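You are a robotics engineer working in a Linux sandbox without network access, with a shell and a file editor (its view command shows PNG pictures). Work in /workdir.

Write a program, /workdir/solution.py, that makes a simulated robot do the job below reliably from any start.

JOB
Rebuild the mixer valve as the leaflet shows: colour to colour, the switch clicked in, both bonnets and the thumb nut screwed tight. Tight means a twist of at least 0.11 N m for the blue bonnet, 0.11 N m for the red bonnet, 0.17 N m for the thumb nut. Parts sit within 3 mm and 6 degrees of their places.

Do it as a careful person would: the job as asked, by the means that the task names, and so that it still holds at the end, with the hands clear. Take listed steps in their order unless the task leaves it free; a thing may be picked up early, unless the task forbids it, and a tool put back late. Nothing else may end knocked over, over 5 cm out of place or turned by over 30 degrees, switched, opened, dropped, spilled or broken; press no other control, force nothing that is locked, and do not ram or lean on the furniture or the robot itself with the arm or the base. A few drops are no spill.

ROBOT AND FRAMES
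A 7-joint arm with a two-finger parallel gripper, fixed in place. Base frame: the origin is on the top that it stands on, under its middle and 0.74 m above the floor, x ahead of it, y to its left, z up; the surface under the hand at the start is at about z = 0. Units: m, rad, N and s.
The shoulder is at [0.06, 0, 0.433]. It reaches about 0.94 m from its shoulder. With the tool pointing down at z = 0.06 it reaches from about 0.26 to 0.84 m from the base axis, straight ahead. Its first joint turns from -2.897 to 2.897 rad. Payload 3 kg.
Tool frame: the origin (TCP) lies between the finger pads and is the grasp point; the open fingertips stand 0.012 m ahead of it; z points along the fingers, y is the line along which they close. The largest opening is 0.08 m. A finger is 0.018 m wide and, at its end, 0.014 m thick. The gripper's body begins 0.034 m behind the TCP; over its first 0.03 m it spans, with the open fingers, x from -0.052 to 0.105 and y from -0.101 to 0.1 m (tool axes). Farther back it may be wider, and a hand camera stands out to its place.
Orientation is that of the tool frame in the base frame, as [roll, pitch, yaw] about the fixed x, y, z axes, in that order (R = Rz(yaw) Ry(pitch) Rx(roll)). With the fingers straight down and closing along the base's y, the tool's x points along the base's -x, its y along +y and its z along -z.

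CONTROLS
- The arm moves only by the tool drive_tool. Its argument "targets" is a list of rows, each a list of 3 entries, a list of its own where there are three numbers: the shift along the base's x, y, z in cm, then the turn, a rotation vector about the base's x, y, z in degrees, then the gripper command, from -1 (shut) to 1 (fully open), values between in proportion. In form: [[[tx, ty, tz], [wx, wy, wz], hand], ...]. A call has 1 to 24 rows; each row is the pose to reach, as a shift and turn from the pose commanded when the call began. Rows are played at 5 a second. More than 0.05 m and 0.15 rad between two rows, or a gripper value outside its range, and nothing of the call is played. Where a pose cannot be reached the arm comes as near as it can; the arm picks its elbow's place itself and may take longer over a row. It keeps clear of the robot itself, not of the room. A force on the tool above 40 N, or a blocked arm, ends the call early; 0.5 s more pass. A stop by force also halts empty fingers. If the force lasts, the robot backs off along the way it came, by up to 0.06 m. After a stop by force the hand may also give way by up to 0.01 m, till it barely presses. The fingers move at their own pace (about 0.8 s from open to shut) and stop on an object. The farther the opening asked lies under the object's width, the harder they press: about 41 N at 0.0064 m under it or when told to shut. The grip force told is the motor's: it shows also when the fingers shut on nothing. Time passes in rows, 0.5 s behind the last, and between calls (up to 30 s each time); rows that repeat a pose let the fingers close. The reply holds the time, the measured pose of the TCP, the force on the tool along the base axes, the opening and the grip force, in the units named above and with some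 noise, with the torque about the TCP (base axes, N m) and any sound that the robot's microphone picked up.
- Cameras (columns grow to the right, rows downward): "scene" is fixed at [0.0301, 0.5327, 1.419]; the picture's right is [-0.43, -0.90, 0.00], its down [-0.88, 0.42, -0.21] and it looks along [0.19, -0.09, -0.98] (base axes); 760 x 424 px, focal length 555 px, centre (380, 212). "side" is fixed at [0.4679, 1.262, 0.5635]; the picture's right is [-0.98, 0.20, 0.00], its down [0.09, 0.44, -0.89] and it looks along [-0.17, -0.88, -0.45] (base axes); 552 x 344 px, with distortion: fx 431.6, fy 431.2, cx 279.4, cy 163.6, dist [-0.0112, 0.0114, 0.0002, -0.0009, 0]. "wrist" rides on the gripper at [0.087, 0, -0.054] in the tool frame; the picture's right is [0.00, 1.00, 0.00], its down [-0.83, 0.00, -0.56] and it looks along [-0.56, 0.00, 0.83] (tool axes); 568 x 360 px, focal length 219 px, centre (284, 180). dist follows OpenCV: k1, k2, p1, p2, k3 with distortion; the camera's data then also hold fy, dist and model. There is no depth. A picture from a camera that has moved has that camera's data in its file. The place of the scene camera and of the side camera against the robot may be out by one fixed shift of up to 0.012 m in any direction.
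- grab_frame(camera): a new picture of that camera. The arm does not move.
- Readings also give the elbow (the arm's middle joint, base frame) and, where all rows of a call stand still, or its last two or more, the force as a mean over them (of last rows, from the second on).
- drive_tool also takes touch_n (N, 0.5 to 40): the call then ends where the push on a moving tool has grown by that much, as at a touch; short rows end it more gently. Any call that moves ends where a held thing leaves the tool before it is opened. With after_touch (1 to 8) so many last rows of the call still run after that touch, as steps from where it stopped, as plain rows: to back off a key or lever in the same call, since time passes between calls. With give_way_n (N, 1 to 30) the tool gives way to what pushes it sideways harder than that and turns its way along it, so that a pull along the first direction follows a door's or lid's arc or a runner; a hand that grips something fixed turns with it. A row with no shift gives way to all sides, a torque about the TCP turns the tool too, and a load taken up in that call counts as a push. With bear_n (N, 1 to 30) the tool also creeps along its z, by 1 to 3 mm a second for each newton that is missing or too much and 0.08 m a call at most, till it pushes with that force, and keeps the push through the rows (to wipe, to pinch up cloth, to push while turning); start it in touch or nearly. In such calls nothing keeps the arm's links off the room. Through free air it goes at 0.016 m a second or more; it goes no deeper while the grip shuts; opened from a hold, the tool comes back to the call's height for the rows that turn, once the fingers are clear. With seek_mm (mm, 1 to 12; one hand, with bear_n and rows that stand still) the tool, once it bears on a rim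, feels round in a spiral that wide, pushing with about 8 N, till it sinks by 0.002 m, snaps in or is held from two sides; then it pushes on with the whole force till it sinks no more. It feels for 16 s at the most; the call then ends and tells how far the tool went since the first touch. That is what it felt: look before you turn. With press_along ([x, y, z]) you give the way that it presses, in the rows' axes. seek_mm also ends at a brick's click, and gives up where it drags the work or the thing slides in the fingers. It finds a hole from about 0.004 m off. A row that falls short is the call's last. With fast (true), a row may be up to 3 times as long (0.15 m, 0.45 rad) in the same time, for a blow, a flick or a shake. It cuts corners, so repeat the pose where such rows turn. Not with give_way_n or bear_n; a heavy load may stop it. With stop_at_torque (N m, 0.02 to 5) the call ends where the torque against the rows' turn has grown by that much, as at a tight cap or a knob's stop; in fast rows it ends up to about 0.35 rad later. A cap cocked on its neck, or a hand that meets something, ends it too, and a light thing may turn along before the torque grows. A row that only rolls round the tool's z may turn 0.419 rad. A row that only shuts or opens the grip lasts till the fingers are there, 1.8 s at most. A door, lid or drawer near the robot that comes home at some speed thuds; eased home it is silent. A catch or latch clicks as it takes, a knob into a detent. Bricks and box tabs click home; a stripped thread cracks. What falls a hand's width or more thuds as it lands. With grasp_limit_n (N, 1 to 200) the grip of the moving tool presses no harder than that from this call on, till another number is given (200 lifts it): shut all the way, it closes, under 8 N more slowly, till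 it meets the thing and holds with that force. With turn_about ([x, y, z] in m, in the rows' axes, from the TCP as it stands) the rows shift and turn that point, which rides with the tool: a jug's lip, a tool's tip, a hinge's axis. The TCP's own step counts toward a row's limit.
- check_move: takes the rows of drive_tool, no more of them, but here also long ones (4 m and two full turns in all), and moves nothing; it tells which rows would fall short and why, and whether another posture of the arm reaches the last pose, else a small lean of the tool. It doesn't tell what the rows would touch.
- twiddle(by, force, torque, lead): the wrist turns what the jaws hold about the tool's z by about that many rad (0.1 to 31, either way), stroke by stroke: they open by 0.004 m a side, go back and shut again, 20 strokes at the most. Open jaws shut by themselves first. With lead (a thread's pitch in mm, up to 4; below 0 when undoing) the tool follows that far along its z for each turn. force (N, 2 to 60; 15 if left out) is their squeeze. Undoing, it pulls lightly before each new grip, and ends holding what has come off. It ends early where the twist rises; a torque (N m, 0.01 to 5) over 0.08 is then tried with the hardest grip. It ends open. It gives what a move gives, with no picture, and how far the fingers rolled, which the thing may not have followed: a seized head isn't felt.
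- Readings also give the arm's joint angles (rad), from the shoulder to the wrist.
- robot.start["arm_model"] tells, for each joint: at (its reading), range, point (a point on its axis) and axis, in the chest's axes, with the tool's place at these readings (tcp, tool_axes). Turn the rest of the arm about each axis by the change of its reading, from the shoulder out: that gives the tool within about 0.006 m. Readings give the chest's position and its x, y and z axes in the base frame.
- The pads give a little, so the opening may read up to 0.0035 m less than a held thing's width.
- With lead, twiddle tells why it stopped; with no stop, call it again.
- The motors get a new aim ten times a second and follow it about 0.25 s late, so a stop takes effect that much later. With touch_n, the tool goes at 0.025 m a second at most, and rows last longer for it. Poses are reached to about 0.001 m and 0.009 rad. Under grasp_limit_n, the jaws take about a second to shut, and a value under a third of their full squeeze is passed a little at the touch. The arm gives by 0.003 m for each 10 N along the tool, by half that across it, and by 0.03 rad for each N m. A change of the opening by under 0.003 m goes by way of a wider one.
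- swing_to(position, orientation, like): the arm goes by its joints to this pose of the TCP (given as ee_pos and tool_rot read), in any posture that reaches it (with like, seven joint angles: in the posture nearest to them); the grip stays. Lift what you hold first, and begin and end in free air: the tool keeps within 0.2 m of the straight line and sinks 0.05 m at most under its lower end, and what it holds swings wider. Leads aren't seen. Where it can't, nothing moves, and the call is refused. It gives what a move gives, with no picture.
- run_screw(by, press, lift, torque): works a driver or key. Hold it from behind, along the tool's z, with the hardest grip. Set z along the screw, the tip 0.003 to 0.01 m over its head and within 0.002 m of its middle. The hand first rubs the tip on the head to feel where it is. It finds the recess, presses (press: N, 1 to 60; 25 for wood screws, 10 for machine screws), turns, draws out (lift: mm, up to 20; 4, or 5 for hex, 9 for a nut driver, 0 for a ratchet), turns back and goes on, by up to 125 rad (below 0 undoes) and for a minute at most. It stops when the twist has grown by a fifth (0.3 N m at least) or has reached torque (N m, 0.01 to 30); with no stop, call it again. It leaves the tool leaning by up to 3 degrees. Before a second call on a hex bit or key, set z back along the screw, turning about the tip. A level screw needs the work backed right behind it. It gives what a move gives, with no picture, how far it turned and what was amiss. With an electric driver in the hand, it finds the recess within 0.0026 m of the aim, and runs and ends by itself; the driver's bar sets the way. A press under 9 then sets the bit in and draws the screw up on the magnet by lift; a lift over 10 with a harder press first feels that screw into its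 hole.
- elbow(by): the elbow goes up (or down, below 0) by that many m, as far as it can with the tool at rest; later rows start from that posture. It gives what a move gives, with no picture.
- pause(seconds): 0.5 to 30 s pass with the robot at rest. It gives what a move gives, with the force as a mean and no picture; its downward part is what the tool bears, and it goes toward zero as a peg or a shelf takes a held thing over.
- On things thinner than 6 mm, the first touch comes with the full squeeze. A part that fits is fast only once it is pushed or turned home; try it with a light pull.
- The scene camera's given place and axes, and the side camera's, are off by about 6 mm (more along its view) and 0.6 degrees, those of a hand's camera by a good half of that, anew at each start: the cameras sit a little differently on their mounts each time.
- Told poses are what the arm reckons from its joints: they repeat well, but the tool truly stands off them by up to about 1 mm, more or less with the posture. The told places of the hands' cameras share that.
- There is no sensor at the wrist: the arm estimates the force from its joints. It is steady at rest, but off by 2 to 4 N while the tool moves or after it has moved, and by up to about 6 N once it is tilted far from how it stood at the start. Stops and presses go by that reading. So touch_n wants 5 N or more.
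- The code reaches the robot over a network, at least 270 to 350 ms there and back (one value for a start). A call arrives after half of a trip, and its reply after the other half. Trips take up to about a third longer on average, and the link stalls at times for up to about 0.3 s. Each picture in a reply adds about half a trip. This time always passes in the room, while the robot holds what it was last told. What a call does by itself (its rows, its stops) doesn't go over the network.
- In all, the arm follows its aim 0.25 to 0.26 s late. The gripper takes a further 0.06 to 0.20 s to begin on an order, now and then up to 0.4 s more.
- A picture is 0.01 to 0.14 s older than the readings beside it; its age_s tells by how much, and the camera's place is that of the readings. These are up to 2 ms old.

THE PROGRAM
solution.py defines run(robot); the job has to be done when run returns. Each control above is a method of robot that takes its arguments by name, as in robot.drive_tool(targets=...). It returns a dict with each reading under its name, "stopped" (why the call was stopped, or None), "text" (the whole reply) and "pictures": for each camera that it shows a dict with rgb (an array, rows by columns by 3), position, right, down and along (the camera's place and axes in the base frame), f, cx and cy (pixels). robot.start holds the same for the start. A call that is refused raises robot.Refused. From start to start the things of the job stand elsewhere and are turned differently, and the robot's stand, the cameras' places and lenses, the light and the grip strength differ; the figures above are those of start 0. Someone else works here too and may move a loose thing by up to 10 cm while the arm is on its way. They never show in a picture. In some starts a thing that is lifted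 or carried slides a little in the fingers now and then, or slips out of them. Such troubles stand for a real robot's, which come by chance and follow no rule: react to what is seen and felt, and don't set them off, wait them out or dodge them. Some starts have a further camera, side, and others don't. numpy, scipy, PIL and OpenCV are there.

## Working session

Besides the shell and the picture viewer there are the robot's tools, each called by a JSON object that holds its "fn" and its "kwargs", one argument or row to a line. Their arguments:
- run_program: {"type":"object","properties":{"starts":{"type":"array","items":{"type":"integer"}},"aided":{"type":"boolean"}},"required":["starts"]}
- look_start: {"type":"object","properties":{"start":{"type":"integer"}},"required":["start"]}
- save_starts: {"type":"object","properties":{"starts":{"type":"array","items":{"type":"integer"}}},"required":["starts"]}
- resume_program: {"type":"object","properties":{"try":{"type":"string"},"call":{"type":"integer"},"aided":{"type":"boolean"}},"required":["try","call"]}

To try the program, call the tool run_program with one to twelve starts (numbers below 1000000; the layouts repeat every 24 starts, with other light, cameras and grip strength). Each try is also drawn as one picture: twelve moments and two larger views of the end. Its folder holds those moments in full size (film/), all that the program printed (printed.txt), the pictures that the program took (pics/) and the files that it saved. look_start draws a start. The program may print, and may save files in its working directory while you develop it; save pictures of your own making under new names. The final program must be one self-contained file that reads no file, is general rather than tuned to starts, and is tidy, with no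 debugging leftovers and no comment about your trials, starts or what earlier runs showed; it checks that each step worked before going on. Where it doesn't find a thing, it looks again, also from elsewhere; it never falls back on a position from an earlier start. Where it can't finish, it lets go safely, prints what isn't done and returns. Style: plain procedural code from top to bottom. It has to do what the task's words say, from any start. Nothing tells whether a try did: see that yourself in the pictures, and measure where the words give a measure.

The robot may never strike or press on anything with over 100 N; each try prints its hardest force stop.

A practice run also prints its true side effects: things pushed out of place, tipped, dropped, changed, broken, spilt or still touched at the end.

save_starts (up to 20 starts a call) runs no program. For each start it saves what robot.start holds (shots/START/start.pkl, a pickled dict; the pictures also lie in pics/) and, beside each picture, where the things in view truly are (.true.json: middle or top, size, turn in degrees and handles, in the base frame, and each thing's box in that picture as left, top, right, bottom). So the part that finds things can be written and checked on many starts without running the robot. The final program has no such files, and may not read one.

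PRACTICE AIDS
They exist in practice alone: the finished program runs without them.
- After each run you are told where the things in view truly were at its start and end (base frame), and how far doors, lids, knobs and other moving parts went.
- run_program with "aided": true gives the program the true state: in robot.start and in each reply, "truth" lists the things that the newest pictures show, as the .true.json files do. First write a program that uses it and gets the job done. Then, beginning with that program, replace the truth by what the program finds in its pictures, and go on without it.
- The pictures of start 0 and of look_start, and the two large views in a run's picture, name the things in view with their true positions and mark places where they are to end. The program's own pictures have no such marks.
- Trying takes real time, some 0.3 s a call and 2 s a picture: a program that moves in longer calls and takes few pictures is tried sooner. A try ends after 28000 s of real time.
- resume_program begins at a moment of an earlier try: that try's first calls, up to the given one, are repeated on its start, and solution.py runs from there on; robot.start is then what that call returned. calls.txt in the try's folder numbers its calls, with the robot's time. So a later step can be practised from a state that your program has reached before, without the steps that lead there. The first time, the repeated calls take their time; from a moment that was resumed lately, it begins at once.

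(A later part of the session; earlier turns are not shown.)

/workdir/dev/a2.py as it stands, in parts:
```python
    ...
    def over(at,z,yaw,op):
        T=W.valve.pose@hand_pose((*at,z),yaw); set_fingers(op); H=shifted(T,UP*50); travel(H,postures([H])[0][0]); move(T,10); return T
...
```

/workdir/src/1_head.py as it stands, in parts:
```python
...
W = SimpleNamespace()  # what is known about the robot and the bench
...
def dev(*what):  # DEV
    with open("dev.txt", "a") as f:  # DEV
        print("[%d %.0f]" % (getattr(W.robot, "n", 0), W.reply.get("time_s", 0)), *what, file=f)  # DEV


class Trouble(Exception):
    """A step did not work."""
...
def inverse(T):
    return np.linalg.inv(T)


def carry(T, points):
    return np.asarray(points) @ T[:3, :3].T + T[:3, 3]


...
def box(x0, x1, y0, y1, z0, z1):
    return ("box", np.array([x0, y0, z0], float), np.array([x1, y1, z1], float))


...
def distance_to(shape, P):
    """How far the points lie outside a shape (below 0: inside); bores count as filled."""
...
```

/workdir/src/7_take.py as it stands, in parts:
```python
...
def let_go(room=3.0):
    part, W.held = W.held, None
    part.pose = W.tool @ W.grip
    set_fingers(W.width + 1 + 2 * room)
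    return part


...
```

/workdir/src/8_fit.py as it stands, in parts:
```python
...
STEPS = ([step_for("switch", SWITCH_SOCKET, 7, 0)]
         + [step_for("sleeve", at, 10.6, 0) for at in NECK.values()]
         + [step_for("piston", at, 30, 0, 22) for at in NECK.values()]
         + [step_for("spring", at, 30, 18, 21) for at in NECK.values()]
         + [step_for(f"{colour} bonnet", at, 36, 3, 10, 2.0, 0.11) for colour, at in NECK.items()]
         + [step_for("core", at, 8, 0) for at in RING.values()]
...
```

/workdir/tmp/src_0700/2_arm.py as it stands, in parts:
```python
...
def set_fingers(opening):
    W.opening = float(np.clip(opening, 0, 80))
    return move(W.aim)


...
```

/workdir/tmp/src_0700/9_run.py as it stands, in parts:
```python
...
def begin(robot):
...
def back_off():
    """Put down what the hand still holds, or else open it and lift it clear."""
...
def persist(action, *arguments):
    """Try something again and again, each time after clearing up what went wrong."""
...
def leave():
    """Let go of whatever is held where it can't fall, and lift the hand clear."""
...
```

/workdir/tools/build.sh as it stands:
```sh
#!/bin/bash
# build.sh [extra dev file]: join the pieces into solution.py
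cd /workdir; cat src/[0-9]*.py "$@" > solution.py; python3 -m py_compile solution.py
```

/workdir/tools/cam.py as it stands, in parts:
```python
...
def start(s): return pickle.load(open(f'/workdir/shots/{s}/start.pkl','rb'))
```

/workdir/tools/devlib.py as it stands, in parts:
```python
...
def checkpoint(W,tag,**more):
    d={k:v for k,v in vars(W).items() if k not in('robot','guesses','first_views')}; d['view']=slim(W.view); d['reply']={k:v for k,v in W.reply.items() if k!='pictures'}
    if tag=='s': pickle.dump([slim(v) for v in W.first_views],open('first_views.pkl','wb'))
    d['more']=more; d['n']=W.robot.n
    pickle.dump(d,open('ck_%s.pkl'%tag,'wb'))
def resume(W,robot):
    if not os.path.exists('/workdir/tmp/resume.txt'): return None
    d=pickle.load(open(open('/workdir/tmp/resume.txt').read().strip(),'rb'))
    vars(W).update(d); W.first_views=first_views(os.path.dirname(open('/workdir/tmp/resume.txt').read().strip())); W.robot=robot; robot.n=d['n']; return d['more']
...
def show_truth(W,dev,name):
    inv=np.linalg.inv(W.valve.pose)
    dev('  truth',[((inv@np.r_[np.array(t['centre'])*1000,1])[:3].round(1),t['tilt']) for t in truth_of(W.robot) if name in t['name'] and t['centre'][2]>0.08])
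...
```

```bash
cd /workdir; tools/build.sh dev/b1.py; cat tmp/t43.py; echo ------; cat tmp/t26.py; echo ------; cat dev/d1.py; echo -----; cat dev/d2.py; echo ----; cat dev/d3.py; echo ----; cat dev/e1.py; echo ----; cat tools/rec.py tools/data.py; diff -r tmp/src_0700 src | head -150
```

```text
import sys; sys.path.insert(0,'/workdir/tools')
from data import *
import solution,os,resource
solution.dev=lambda *a:None
cv2.setNumThreads(1)
def redo(v,gain,noise,rng):
    raw=v.rgb.astype(np.float32)*gain
    if noise: raw=raw+cv2.GaussianBlur(rng.normal(0,noise,raw.shape).astype(np.float32),(0,0),0.6)
    v.rgb=raw.clip(0,255); v.grain=np.median(np.linalg.norm(v.rgb[:,2:]-v.rgb[:,:-2],axis=2))/2; v.edges=edge_map(v.rgb,v.grain); v.unknown=np.ones_like(v.rgb[...,0])
def test(tag,views,true):
    W.loose=[]; W.bench_tint=bench_tint(views[0]); middle=carry(W.valve.pose,[0,-70,0]); wanted=[n for n in LOOKS for _ in range(LOOKS[n][0])]
    t=time.time(); find_parts(views,bench_cells(middle,420,260,4),wanted,2*SURE)
    wrong=[(p.name,round(float(p.unlike),1)) for p in W.loose if not any(p.name==n and np.linalg.norm(p.pose[:2,3]-c[:2])<4 for n,c in true)]
    miss=[n for n,c in true if not any(p.name==n and np.linalg.norm(p.pose[:2,3]-c[:2])<4 for p in W.loose)]
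    print(tag,'WRONG' if wrong else '',wrong or '','MISS' if miss else '',miss or '',sorted([(round(float(p.unlike),1),p.name) for p in W.loose])[-3:],'%.0fs'%(time.time()-t),flush=True)
mode=sys.argv[1]
if mode=='70':
    state('033_start70','x'); m=W.mount_error
    ns=sorted(int(f[:3]) for f in os.listdir('runs/033_start70/views')); vs=[view('033_start70',n) for n in ns]; W.mount_error=m
    true=[(p.name,p.pose[:3,3]) for p in W.loose if apart(p.pose,pose(652,190))>9]+[('sleeve',np.array([648,182.])),('spring',np.array([705.5,175]))]
    for a,b in ((2,20),(2,34),(34,48),(48,61)): test('70 %d-%d'%(a,b),vs[a:b],true)
else:
  for f in sorted(glob.glob('runs/03[13]*/first_views.pkl'))[int(sys.argv[2])::int(sys.argv[3])]:
    run=f.split('/')[1]; state(run,'s'); true=[(p.name,p.pose[:3,3]) for p in W.loose]
    vs=pickle.load(open(f,'rb'))
    for v in vs: v.rgb=v.rgb.astype(np.float32)
    level=np.median([np.median(v.rgb[colours(v).green>0.7][:,1]) for v in vs]); rng=np.random.default_rng(0)
    for v in vs: redo(v,*{'n':(1,0),'b':(225/level,0),'d':(42/level,4)}[mode],rng)
    test(run[4:]+mode,vs,true)
print('rss',resource.getrusage(0).ru_maxrss//1024)
------
import sys,re; sys.path.insert(0,'/workdir/tools')
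from data import *
import solution
solution.dev=lambda *a:None
out=[]
for run in sys.argv[2:]:
    state(run,'s'); start=list(W.loose); n0=pickle.load(open('runs/%s/ck_s.pkl'%run,'rb'))['n']
    ids=sorted(int(f.split('/')[-1][:-4]) for f in glob.glob('runs/%s/views/*.pkl'%run))
    W.first_views=[view(run,i) for i in ids if i<=n0]; blank_out(W.first_views,start)
    prev=0; known=list(start); seen={}
    for l in open('runs/%s/dev.txt'%run):
        m=re.match(r'\[(\d+) ',l)
        if not m: continue
        n=int(m.group(1))
        if 'DROP' in l: name=l.split('DROP ')[1].strip(); count=0
        if ' found ' in l and count<3:
            count+=1
            vs=[view(run,i) for i in ids if prev+1<i<=n]
            truth={(t['name'],tuple(t['centre'])):t for v in vs for t in (v.truth or [])}.values()
            things=[(NAMES.get(t['name'],t['name']).replace('micro ',''),np.array(t['centre'])*1000,t) for t in truth]
            W.loose=[p for p in start if p.name!=name and p.name!='switch' and (p.name=='nut' or any(a==p.name and np.linalg.norm((c-p.pose[:3,3])[:2])<5 for a,c,t in things))]
            W.loose+=[p for p in start if p.name==name and any(a==p.name and np.linalg.norm((c-p.pose[:3,3])[:2])<5 for a,c,t in things)]
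            if name!='switch': W.loose+=[seen.get('switch') or [p for p in start if p.name=='switch'][0]]
            W.loose+=[p for k,p in seen.items() if k not in(name,'switch')]
            W.lost=[]; W.failed=[]; W.fitted=[]
            blank_out(vs,[W.valve]+W.loose)
            around=np.mean([on_level(v,v.centre-[0,30],0)[0] for v in vs],0); half=120 if len(vs)<10 else 250
            k=len(W.loose); t=time.time(); find_parts(vs,bench_cells(around,half,half,4),[name],SURE,True)
            if len(W.loose)>k: seen[name]=W.loose[-1]
            tr=[c for a,c,t in things if a==name and c[2]>0]
            g=sorted(W.guesses,key=lambda g:g[0]); mid=lambda p:carry(p.pose,[0,0,height_of(p.shape)/2])
            true=[(u,p) for u,p in g if any(np.linalg.norm((mid(p)-c)[:2])<10 for c in tr)] if name not in('switch','nut') else g[:1]
            false=[(u,p) for u,p in g if not true or np.linalg.norm(mid(p)-mid(true[0][1]))>20]
            f=lambda L:[(round(float(u),1),mid(p).round().tolist(),round(float(outline_score(best_views(vs,mid(p)),p.shape,p.pose)),2)) for u,p in L[:1]]
            (not true or true[0][0]>5 or (false and false[0][0]<35)) and print(run[4:],n,name,len(vs),'true',f(true),'false',f(false),'%.0fs'%(time.time()-t),flush=True)
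            if false and false[0][0]<SURE*1.3:
                p=false[0][1]; out+=[crop(v,mid(p),40,200,[(p.shape,p.pose)]) for v in (best_views(vs,mid(p))*3)[:3]]
        prev=n
if out: sheet(out,6,sys.argv[1])
------
def run(robot):
    import sys,traceback; sys.path.insert(0,'/workdir/tools')
    from devlib import Rec,checkpoint,resume,truth_of,show_truth
    robot=Rec(robot); more=resume(W,robot); robot.n=457
    try:
        note(robot.start); part=[p for p in W.loose if p.name=='nut'][0]; part.pose=W.valve.pose@pose(0,0,52)
        dev(robot.start['text'][:600])
        set_fingers(39); W.loose=without(W.loose,part); W.lost.append(part); back_off()
        for k in range(16,18):
            dev('== STEP',k,STEPS[k].name)
            persist(fit_part,STEPS[k]); show_truth(W,dev,STEPS[k].name)
        leave(); dev('END',W.clicked); print('done',W.clicked)
    except DeadEnd as e:
        dev('DEAD END',e); print('dead end',e); checkpoint(W,'x',step=-2); leave()
    except Exception:
        dev(traceback.format_exc()); print(traceback.format_exc()[-300:]); checkpoint(W,'x',step=-2)
-----
def run(robot):
    import sys,traceback; sys.path.insert(0,'/workdir/tools')
    from devlib import Rec,checkpoint,resume,truth_of,show_truth
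    robot=Rec(robot); more=resume(W,robot); robot.n=456
    note(robot.start); W.opening=0
    W.held=[p for p in W.loose if p.name=='nut'][0]; W.loose=without(W.loose,W.held); W.grip=pose(-0.22,-0.4,16.13)@np.diag([1.,-1,-1,1])
    dev(screw_tight(STEPS[16]))
----
def run(robot):
    import sys,traceback; sys.path.insert(0,'/workdir/tools')
    from devlib import Rec,checkpoint,resume,truth_of,show_truth
    robot=Rec(robot); more=resume(W,robot)
    W.held=None; note(robot.start); W.opening=0
    print(W.joints)
    def swing(q,like=True):
        T=forward(np.array(q,float)[None])[0][0]
        try:
            note(robot.swing_to(position=list((T[:3,3]-W.bias)/1000),orientation=list(Rotation.from_matrix(T[:3,:3]).as_euler('xyz')),**({'like':list(q)} if like else {})))
            print('ok',np.round(q,2),W.joints.round(2)); return True
        except robot.Refused as e:
            print('no',np.round(q,2),str(e)[:90]); return False
    a=W.joints.copy(); b=np.array([0.46,0.48,0.06,2.27,0.5,0.32,-2.15])
    if swing(b): swing(a)
    for k in (0.75,0.5,0.25):
        if swing(a+(b-a)*k): swing(a)
    if swing(b,False): swing(a)
    for k in range(1,7): swing(a+(b-a)*k/6)
    swing(a)
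----
def run(robot):
    import sys,traceback; sys.path.insert(0,'/workdir/tools')
    from devlib import Rec,checkpoint,resume,truth_of,show_truth
    robot=Rec(robot); more=resume(W,robot); W.held=None; note(robot.start); W.opening=W.width
    def nut():
        r=robot.grab_frame(camera='wrist'); return [(round(t['centre'][2]*1000,2),t['yaw']) for t in truth_of(robot) if 'nut' in t['name']]
    def reads(n):
        out=[]
        for _ in range(n):
            r=robot.pause(seconds=0.5); out.append(r['ft_torque'][2])
        return np.array(out),r['joint angles'][6],r['tool_rot'][2]
    try:
        dev(robot.start['text'][:900])
        dev('open',*reads(12),nut())
        r=robot.pause(seconds=3); dev(r['text'][:700])
        dev('long',[robot.pause(seconds=3)['ft_torque'][2] for _ in range(6)])
        for stroke in range(5):
            start=W.aim
            move(start@pose(yaw=-0.8)); set_fingers(0); dev('shut',W.width,*reads(5),nut())
            for turn in (-0.4,0,0.4,0.8):
                s=move(start@pose(yaw=turn),stop_at_torque=0.25); t,q,y=reads(6); dev(' turn',turn,bool(s),'%.3f'%t.mean(),t,q,y,nut(),W.force)
            set_fingers(38); dev('open',*reads(5),nut()); move(start)
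        print('ok')
    except Exception:
        dev(traceback.format_exc()); print(traceback.format_exc()[-300:])
----
import time,pickle
class Rec:
    """dev wrapper: logs calls and truth"""
    def __init__(s,robot):
        s.r=robot; s.start=robot.start; s.Refused=robot.Refused; s.log=[]; s.truth=[robot.start.get('truth')]; s.t0=time.time(); s.n=0; s.verbose=False
    def saw(s,W,reply):
        import numpy as np,os
        os.makedirs('views',exist_ok=True); v=slim(W.view); v.rgb=np.asarray(reply['pictures']['wrist']['rgb'],np.uint8); v.truth=reply.get('truth')
        v.held=W.held and W.held.name; v.grip=getattr(W,'grip',None); v.mount=W.mount_error
        pickle.dump(v,open('views/%03d.pkl'%s.n,'wb'))
    def __getattr__(s,name):
        f=getattr(s.r,name)
        def call(**kw):
            t=time.time(); s.n+=1; r=f(**kw)
            if name=='grab_frame': s.truth.append(r.get('truth'))
            s.log.append((name,kw,{k:v for k,v in r.items() if k!='pictures'},time.time()-t))
            if s.verbose and name!='grab_frame': print('   #%d'%s.n,name,{k:v for k,v in kw.items() if k not in('targets','like','position','orientation')},'|',r.get('stopped'),r.get('contact_force'),r.get('grip_width'))
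            return r
        return call
def slim(v):
    import copy,numpy as np
    v=copy.copy(v); v.rgb=v.rgb.astype(np.float16); v.edges=None; v.unknown=None; return v
import sys,pickle,glob,time; sys.path[:0]=['/workdir','/workdir/tools']
import solution as S
from solution import *
np.set_printoptions(precision=2,suppress=True,linewidth=170)
NAMES={'ceramic sleeve':'sleeve','white piston':'piston','flow spring':'spring','steel core':'core','brass tube':'tube','steel yoke':'yoke','cola tile':'tile','thumb nut':'nut'}
def load(path):
    d=pickle.load(open(path,'rb'))
    class R: start=d['start']
    begin(R); W.mount_error=d['mount']; W.valve=make_thing('valve',VALVE,d['valve'])
    old=S.spot_leaflet; S.spot_leaflet=lambda v:(d['leaflet'],1); place_leaflet([]); S.spot_leaflet=old
    for v in d['cal']+d['views']: v.rgb=v.rgb.astype(np.float32); v.edges=edge_map(v.rgb,v.grain); v.unknown=np.ones_like(v.rgb[...,0])
    W.view=d['views'][-1]; W.bench_tint=bench_tint(d['cal'][0])
    T={}
    for t in d['truth']:
        for x in (t['things'] if isinstance(t,dict) else t or []):
            T[(NAMES.get(x['name'],x['name']),tuple(np.round(np.array(x['centre'])*1000)))]=x
    d['true']=[(k[0],np.array(k[1]),np.radians(x['yaw'])) for k,x in T.items()]
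    return d
def files(): return sorted(glob.glob('/workdir/runs/*/survey.pkl'),key=lambda p:int(p.split('start')[1].split('/')[0]))
def bgr(v): return np.ascontiguousarray(v.rgb[...,::-1].clip(0,255).astype(np.uint8))
def crop(v,point,half,size=300,draw=()):
    """zoomed crop about a 3d point, half width in mm; draw: (shape,T) edges"""
    c=project(v,point); depth=carry(inverse(camera_of(v)),point)[2]; k=size/2/(half*v.f/depth)
    M=np.array([[k,0,size/2-k*c[0]],[0,k,size/2-k*c[1]]])
    im=cv2.warpAffine(v.rgb[...,::-1],M,(size,size),flags=cv2.INTER_CUBIC)
    im=(255*(im.clip(0,255)/255)**0.7).astype(np.uint8).copy()
    for shape,T in draw:
        p,_=seen_edges(v,shape,T,[],1.5)
        for u in project(v,p,T): cv2.circle(im,tuple(int(round(a)) for a in M@np.r_[u,1]),1,(255,0,255),-1)
    return im
def sheet(ims,n,path='/workdir/tmp/a.png'):
    ims=list(ims)+[ims[0]*0]*(-len(ims)%n); cv2.imwrite(path,np.vstack([np.hstack(ims[i:i+n]) for i in range(0,len(ims),n)]))
def view(run,n):
    v=pickle.load(open(glob.glob('/workdir/runs/%s*/views/%03d.pkl'%(run,n))[0],'rb')); W.mount_error=v.mount
    v.raw=v.rgb; v.rgb=cv2.GaussianBlur(v.rgb.astype(np.float32),(0,0),0.5); v.edges=edge_map(v.rgb,v.grain); v.unknown=np.ones_like(v.rgb[...,0]); return v
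def state(run,tag):
    vars(W).update(pickle.load(open(glob.glob('/workdir/runs/%s*/ck_%s.pkl'%(run,tag))[0],'rb')))
def tip(v,size=300,half=32,draw=()):
    return crop(v,carry(v.tool,[0,0,18]),half,size,draw)
diff -r tmp/src_0700/1_head.py src/1_head.py
113,114c113,114
< VALVE = VALVE_MARKS + VALVE_BLOCK + VALVE_STUD + [
<     box(-30, 30, -30, 10, -DECK, -30), box(-60, 60, -48, 28, -DECK, 6 - DECK), rod(17, 25 - DECK, -30, 0, 0, -110)]
---
> VALVE_FOOT = [box(-60, 60, -48, 28, -DECK, 6 - DECK)]
> VALVE = VALVE_MARKS + VALVE_BLOCK + VALVE_STUD + VALVE_FOOT + [box(-30, 30, -30, 10, -DECK, -30), rod(17, 25 - DECK, -30, 0, 0, -110)]
182,185d181
< 
< 
< def lowest_of(shape, T):
<     return carry(T, skin(shape, 3))[:, 2].min()
diff -r tmp/src_0700/5_survey.py src/5_survey.py
17a18,34
> def valve_cells(step):
>     """Points over the valve's top and over its foot, where a fallen part may lie."""
>     faces = [box(-36, 36, -142, 20, 10, 10)] + [box(x, x + 24, -48, 28, 16 - DECK, 16 - DECK) for x in (-60, 36)]
>     return carry(W.valve.pose, np.unique(skin(faces, step), axis=0))
> 
> 
> def ground_under(point):
>     """The point under another on the bench, on the valve's top or on its foot."""
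>     x, y, z = carry(inverse(W.valve.pose), point)
>     return np.r_[point[:2], DECK if z > -15 else 6.0 * (distance_to(VALVE_FOOT, np.array([[x, y, 3 - DECK]]))[0] < 0)]
> 
> 
> def height_over_ground(shape, T):
>     hull = carry(T, skin(shape, 3))
>     return hull[:, 2].min() - ground_under(hull.mean(0))[2]
> 
> 
24c41
<     value[value > 0] *= ~out_of_sight(view, cells[value > 0], W.stand + W.fixtures)
---
>     value[value > 0] *= ~out_of_sight(view, cells[value > 0], W.stand + W.fixtures + W.fitted)
61,62c78,79
<     """The places above the bench at which all the pictures show something, the clearest first."""
<     levels = np.array([cells * [1, 1, 0] + UP * z for z in (8, 17, 29)])
---
>     """The places under the cells above which all the pictures show something, the clearest first."""
>     levels = np.array([cells + UP * z for z in (-2, 7, 19)])
75c92
<         places.append(cells[score.argmax()] * [1, 1, 0])
---
>         places.append(cells[score.argmax()] - UP * 10)
101c118
<     return search(views, shape, [T], np.zeros((1, 3)), W.fixtures)[0] / (0.35 + 0.65 * np.mean(shares or 1))
---
>     return search(views, shape, [T], np.zeros((1, 3)), W.fixtures + W.fitted)[0] / (0.35 + 0.65 * np.mean(shares or 1))
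141a159,160
>     if ground_under(T[:3, 3])[2]:  # its surroundings are not the bench
>         off *= (0.7, 0.7, 0, 1, 1, 0)
150c169
<     x, match = fit(views, shape, place, [3, 3, rise, 10], W.fixtures, reaches)
---
>     x, match = fit(views, shape, place, [3, 3, rise, 10], W.fixtures + W.fitted, reaches)
155c174
<     values = np.array([worth(view, (point * [1, 1, 0] + UP * 15)[None])[0] for view in views])
---
>     values = np.array([worth(view, (ground_under(point) + UP * 15)[None])[0] for view in views])
179a199,209
> def propped(views, shape, T):
>     """The pose of a part that may lean on something, if that fits the pictures clearly better than a level one."""
>     middle = pose(*carry(T, [0, 0, height_of(shape) / 2]))
> 
>     def place(x, view=None):
>         return middle @ nudge(x, range(6)) @ inverse(middle) @ T
> 
>     leaning = place(fit(views, shape, place, [3, 3, 3, 20, 20, 10], W.fixtures + W.fitted, (5, 4, 3, 2.5, 1.5, 1))[0])
>     return leaning if outline_score(views, shape, leaning) > outline_score(views, shape, T) + 0.05 else T
> 
> 
186c216,218
<     return max(poses, key=lambda T: outline_score(views, shape, T) + 0.3 * mark_contrast(views, name, T) - 0.04 * lowest_of(shape, T) ** 2)
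---
>     T = max(poses, key=lambda T: (outline_score(views, shape, T) + 0.3 * mark_contrast(views, name, T)
>                                   - 0.04 * height_over_ground(shape, T) ** 2))
>     return propped(views, shape, T) if touches(W.valve, T[:3, 3], 30) else T
215,216c247,250
<     return (4 * sum(apart(T, tried) < 35 for tried in W.failed) + (7 * max(before, 0) / max(now, 0.1)) ** 2
<             + (np.mean([clutter(view, shape, T) for view in views]) / 0.08) ** 2 + (lowest_of(shape, T) / 0.7) ** 2)
---
>     more = 4 * sum(apart(T, tried) < 35 for tried in W.failed) + (7 * max(before, 0) / max(now, 0.1)) ** 2
>     if touches(W.valve, T[:3, 3], 30):
>         return more + (height_over_ground(shape, T) / 2) ** 2
>     return more + (np.mean([clutter(view, shape, T) for view in views]) / 0.08) ** 2 + (height_over_ground(shape, T) / 0.7) ** 2
253c287
<     return not (distance_to(VALVE, carry(inverse(W.valve.pose), hull)).min() < -0.5 or behind_leaflet(hull, -6).any()
---
>     return not (room_round(hull[None], [W.valve] + W.fitted)[0] < -3 or behind_leaflet(hull, -6).any()
diff -r tmp/src_0700/6_grasp.py src/6_grasp.py
59c59,60
<     return shifted(T, up * max(0, (carry(part.pose, part.hull) @ up).min() + 1.8 - (tips @ up).min()))
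---
>     room = 3.2 if part.pose[2, 3] > DECK - 15 else 1.8
>     return shifted(T, up * max(0, (carry(part.pose, part.hull) @ up).min() + room - (tips @ up).min()))
diff -r tmp/src_0700/7_take.py src/7_take.py
143,145c143,149
<     """Look for the lost parts near a point, then farther afield; also for neighbours that they may have knocked."""
<     for half, distance, times, limit in ((120, 200, 3, SURE / 2), (250, 230, 2, SURE), (600, 260, 2, SURE), (220, 180, 3, 1.7 * SURE)):
<         views = survey(bench_cells(around, half, half, 25), times, (distance,), 16)
---
>     """Look for the lost parts on the bench near a point, on the valve, then farther afield; also for neighbours
>     that they may have knocked."""
>     for half, distance, times, limit in ((120, 200, 3, 0.5), (0, 170, 3, 1), (250, 230, 2, 1), (600, 260, 2, 1), (220, 180, 3, 1.7), (0, 150, 4, 2.5)):
>         if not half and not touches(W.valve, around, 220):
>             continue
>         coarse, fine = (bench_cells(around, half, half, step) if half else valve_cells(step) for step in (25, 4))
>         views = survey(coarse, times, (distance,), 16)
150,151c154,155
<         blank_out(views, [W.valve] + W.fitted + W.loose)
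<         missing = find_parts(views, bench_cells(around, half, half, 4), [part.name for part in W.lost], limit, fallen=True)
---
>         blank_out(views, [W.valve if half else make_thing("marks", VALVE_MARKS + VALVE_STUD, W.valve.pose)] + W.fitted + W.loose)
>         missing = find_parts(views, fine, [part.name for part in W.lost], limit * SURE, fallen=True)
diff -r tmp/src_0700/8_fit.py src/8_fit.py
33a34
>     W.clarity = match
138c139
<     return match > 0.45 and x[2] < 4 and np.hypot(*x[3:5]) < 15
---
>     return match > np.clip(0.73 * W.clarity, 0.33, 0.48) and x[2] < 4 and np.hypot(*x[3:5]) < 15
```

```bash
cd /workdir; (timeout 500 python3 tmp/t43.py n 0 5 > tmp/o0.txt 2>&1 &) ; timeout 500 python3 tmp/t43.py 70 > tmp/o1.txt 2>&1; sleep 5; cat tmp/o0.txt tmp/o1.txt; grep -l DROP runs/*/dev.txt | head -20; cat dev/c1.py
```

```text
start53n     [(4.2, 'spring'), (4.8, 'blue coil'), (15.9, 'red coil')] 36s
start58n     [(5.3, 'red bonnet'), (5.7, 'piston'), (6.9, 'spring')] 30s
start63n     [(2.5, 'sleeve'), (2.7, 'spring'), (4.1, 'tile')] 30s
70 2-20     [(7.5, 'sleeve'), (8.3, 'piston'), (11.4, 'piston')] 32s
70 2-34     [(7.5, 'sleeve'), (8.3, 'piston'), (11.4, 'piston')] 36s
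70 34-48     [(4.7, 'piston'), (6.4, 'sleeve'), (10.0, 'piston')] 27s
70 48-61     [(5.6, 'piston'), (6.3, 'piston'), (8.2, 'core')] 23s
rss 444
runs/023_start10/dev.txt
runs/023_start11/dev.txt
runs/023_start12/dev.txt
runs/023_start7/dev.txt
runs/023_start8/dev.txt
runs/023_start9/dev.txt
def run(robot):
    """drop test: topple parts on purpose, then stand them up"""
    import sys,traceback,os; sys.path.insert(0,'/workdir/tools')
    from devlib import Rec,checkpoint,resume,truth_of,show_truth
    robot=Rec(robot); more=resume(W,robot)
    n=int(os.getcwd().split('start')[-1]) if 'start' in os.getcwd() else int(abs(robot.start['ee_pos'][0])*1e4)
    groups=[['switch','core','red bonnet','spring'],['tile','piston','tube','nut'],['yoke','sleeve','blue coil','switch']]
    try:
        if more is None:
            begin(robot); views=measure_valve(find_valve()); dev('missing',find_all_parts(views),n,os.getcwd()); checkpoint(W,'s',step=-1)
        rng=np.random.default_rng(n)
        for name in groups[n%3]:
            dev('== DROP',name)
            persist(fetch,name); part=W.held; plan,T=plan_putting_down(None)
            goal=shifted(plan.pose,UP*40); carry_to(goal,postures([goal],plan.joints)[0][0])
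            move(W.aim@motion([0,0,0,0,0.8,0]) if is_round(part.shape) or rng.random()<0.3 else W.aim@motion([0,0,0,rng.choice([-0.6,0.6]),0.2,0]))
            part=let_go(12); W.lost.append(part); move(shifted(W.tool,UP*40)); checkpoint(W,'d'+name.replace(' ',''),step=-1)
            def stand():
                for _ in range(6):
                    fallen=[p for p in W.loose if not stands(p.pose)]
                    dev('  truth',[(t['name'],np.array(t['centre'])*1000,t['tilt']) for t in truth_of(W.robot) if name in t['name'] or t['tilt']>10])
                    if not fallen: return
                    restage(fallen[0])
            try: persist(stand)
            except Trouble as t: dev('GAVE UP',t); W.lost=[]; W.loose=[p for p in W.loose if stands(p.pose)]; back_off()
        dev('END'); print('done')
    except Exception:
        dev(traceback.format_exc()); print(traceback.format_exc()[-300:]); checkpoint(W,'x',step=-2)
```

```bash
cd /workdir; grep -h -B3 "slip at" runs/0[23]*/dev.txt | grep -E "slip at|carry" | cut -c1-170 | tail -60; cat tmp/o0.txt
```

```text
[41 97]   carry [79. 79. 79. 79. 82. 84. 86. 87. 87. 88. 88. 88. 87. 86. 85. 85. 85. 85. 85. 85. 85.]
[42 101]   slip at [-236.59  -39.85  -32.75] after 3.7 s
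[413 910]   carry [ 81.  81.  81.  81.  81.  81.  81.  81.  81.  81.  81. 101. 161. 161. 161. 171. 171. 171. 171. 166.]
[414 913]   slip at [-246.71 -128.52  -26.01] after 3.5 s
[190 373]   carry [66. 70. 70. 70. 70. 70. 70. 70. 70. 70. 70. 70. 70. 70. 70. 70. 70. 70. 70. 70. 70. 58.]
[191 380]   slip at [  95.47 -233.19  -40.83] after 6.6 s
[366 846]   carry [ 81.  81.  81.  81.  81. 101. 101. 101. 111. 111. 111.  68.]
[367 851]   slip at [ 171.6  -147.16  -19.23] after 4.8 s
[382 862]   carry [ 98.  98.  98.  98.  98.  98.  98. 118. 178. 188. 188. 188. 188. 188. 188. 147.]
[383 866]   slip at [  79.27 -108.74  -16.44] after 4.0 s
[477 1079]   carry [ 81.  81.  81.  91. 111. 121. 121. 121. 141. 171. 171. 181. 181. 181. 176.]
[478 1084]   slip at [-84.62 -55.98  20.16] after 4.5 s
[552 1221]   carry [81. 81. 81. 72. 72. 72. 72. 72. 72. 72. 72. 72. 72. 71. 71. 71. 70. 69. 56.]
[554 1229]   slip at [-169.25  -51.67  -50.89] after 8.0 s
[368 855]   carry [ 98.  98.  98.  98.  98.  98. 108. 108. 108. 118. 138. 158. 158. 158. 148. 147.]
[369 860]   slip at [-38.94 -28.67  35.21] after 5.6 s
[451 1022]   carry [ 99.  99.  99.  99.  99. 109. 109. 109. 109. 119. 139. 159. 159. 159. 149. 147.]
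[452 1026]   slip at [-69.18 -76.49  -3.73] after 4.5 s
[625 1381]   carry [ 96.  96.  96. 106. 116. 116. 116. 166. 186. 186. 186. 183.]
[626 1386]   slip at [-73.43 -21.14  34.46] after 4.4 s
[689 1500]   carry [80. 80. 80. 69. 69. 69. 69. 69. 69. 69. 69. 69. 69. 69. 69. 69. 69. 69. 69. 68. 68. 57.]
[690 1506]   slip at [-170.62  -99.81  -38.86] after 6.5 s
[481 1029]   carry [79. 79. 79. 67. 67. 67. 67. 67. 67. 67. 67. 67. 67. 67. 67. 55.]
[482 1032]   slip at [-356.19 -138.1   -39.07] after 3.3 s
[410 908]   carry [ 88.  89. 129. 139. 139. 159. 179. 179. 179. 179. 179. 179. 179. 179. 139.  79.  79.  79.  79.  68.]
[411 912]   slip at [ 82.29 -54.41  38.12] after 4.3 s
[554 1339]   carry [ 91.  91.  91.  91.  91.  91.  91.  91.  91.  91.  91.  91.  91.  91.  91.  91.  91.  91.  91.  91.  91.  91.  91.  91. 131. 131. 141. 141. 141. 171. 
[555 1346]   slip at [ 113.76 -101.13  -25.01] after 6.8 s
[332 742]   carry [ 96.  96.  96.  96.  96.  96.  96.  96.  96.  96.  96. 116. 116. 136. 166. 166. 186. 186. 186. 168.]
[333 747]   slip at [-118.25  -81.54  -19.7 ] after 4.7 s
[382 830]   carry [ 78.  98.  98.  98.  98.  98.  98. 108. 108. 118. 118. 118. 107. 106.  95.  61.]
[383 836]   slip at [-88.24 -23.94  -3.81] after 5.5 s
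[327 767]   carry [ 97.  97. 117. 117. 117. 117. 147. 147. 147. 147. 147.]
[328 771]   slip at [120.08  14.21  -6.24] after 3.4 s
[535 1180]   carry [84. 84. 84. 70. 70. 70. 70. 70. 70. 70. 70. 70. 70. 70. 70. 70. 70. 70. 70. 70. 70. 70. 69. 58.]
[536 1183]   slip at [-323.78  -59.45  -38.72] after 3.8 s
[593 1295]   carry [80. 80. 80. 69. 69. 69. 69. 69. 69. 69. 69. 69. 69. 58.]
[594 1300]   slip at [-183.48 -110.84  -28.2 ] after 4.9 s
[745 1597]   carry [81. 81. 81. 66. 66. 66. 66. 55.]
[746 1601]   slip at [-113.35 -229.19  -18.09] after 4.3 s
[481 1104]   carry [82. 82. 82. 70. 70. 70. 70. 70. 70. 70. 70. 70. 70. 70. 70. 70. 69. 69. 57.]
[482 1108]   slip at [-238.36 -151.32  -38.8 ] after 4.9 s
[184 363]   carry [76. 76. 76. 67. 67. 67. 67. 67. 67. 56.]
[185 365]   slip at [ 262.74 -125.05  -80.71] after 2.0 s
start53n     [(4.2, 'spring'), (4.8, 'blue coil'), (15.9, 'red coil')] 36s
start58n     [(5.3, 'red bonnet'), (5.7, 'piston'), (6.9, 'spring')] 30s
start63n     [(2.5, 'sleeve'), (2.7, 'spring'), (4.1, 'tile')] 30s
start68n     [(3.7, 'tube'), (4.4, 'nut'), (4.9, 'tube')] 27s
rss 247
```

```bash
cd /workdir; cat > dev/f1.py <<'EOF'
def run(robot):
    """recovery test: let parts go over or next to the valve"""
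    import sys,traceback,os; sys.path.insert(0,'/workdir/tools')
    from devlib import Rec,checkpoint,resume,truth_of,show_truth
    robot=Rec(robot); more=resume(W,robot)
    n=int(abs(robot.start['ee_pos'][0])*1e4+abs(robot.start['pictures']['wrist']['rgb']).sum())%100000
    rng=np.random.default_rng(n); plain=follow; over=bring_over
    drops=set(rng.choice([1,3,4,5,7,8,9,9,10,11,11,12,13,14,15,16,16,16,17,0],5,replace=False).tolist()) if more is None else set(more.get('drops',()))
    armed=[False]
    def cut(path,**kw):
        if armed[0] and len(path)>3 and W.held is not None:
            armed[0]=False
            P=carry(inverse(W.valve.pose),np.array([(T@W.grip)[:3,3] for T in path])); d=distance_to([box(-38,38,-144,22,-500,500)],P)
            ks=np.flatnonzero(d<rng.choice([0,15,40]))
            if len(ks):
                k=rng.choice(ks); plain(path[:k+1]); part=let_go(8); set_fingers(0); W.lost.append(part)
                dev('DROP',part.name,P[k]); checkpoint(W,'d%d'%len(W.fitted),step=len(W.fitted),lost=True)
                raise Trouble('dropped')
        return plain(path,**kw)
    def bring(step):
        k=len(W.fitted); armed[0]=k in drops; drops.discard(k)
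        return over(step)
    globals()['follow']=cut; globals()['bring_over']=bring
    try:
        if more is None:
            begin(robot); dev('drops',drops); persist(find_all_parts, persist(measure_valve)); checkpoint(W,'s',step=-1); more={'step':-1}
        if more['step']<0: persist(clear_round_valve)
        if more.get('lost'): back_off()
        for k in range(max(more['step'],0),18):
            checkpoint(W,str(k),step=k); dev('== STEP',k,STEPS[k].name)
            persist(fit_part,STEPS[k]); show_truth(W,dev,STEPS[k].name)
        leave(); dev('END',W.clicked); print('done',W.clicked)
    except DeadEnd as e:
        dev('DEAD END',e); print('dead end',e); checkpoint(W,'x',step=-2); leave()
    except Exception:
        dev(traceback.format_exc()); print(traceback.format_exc()[-300:]); checkpoint(W,'x',step=-2)
EOF
tools/build.sh dev/f1.py; df -h /workdir | tail -1; du -sh runs
```

```text
/dev/vda        252G   13G   69G  16% /
12G	runs
```

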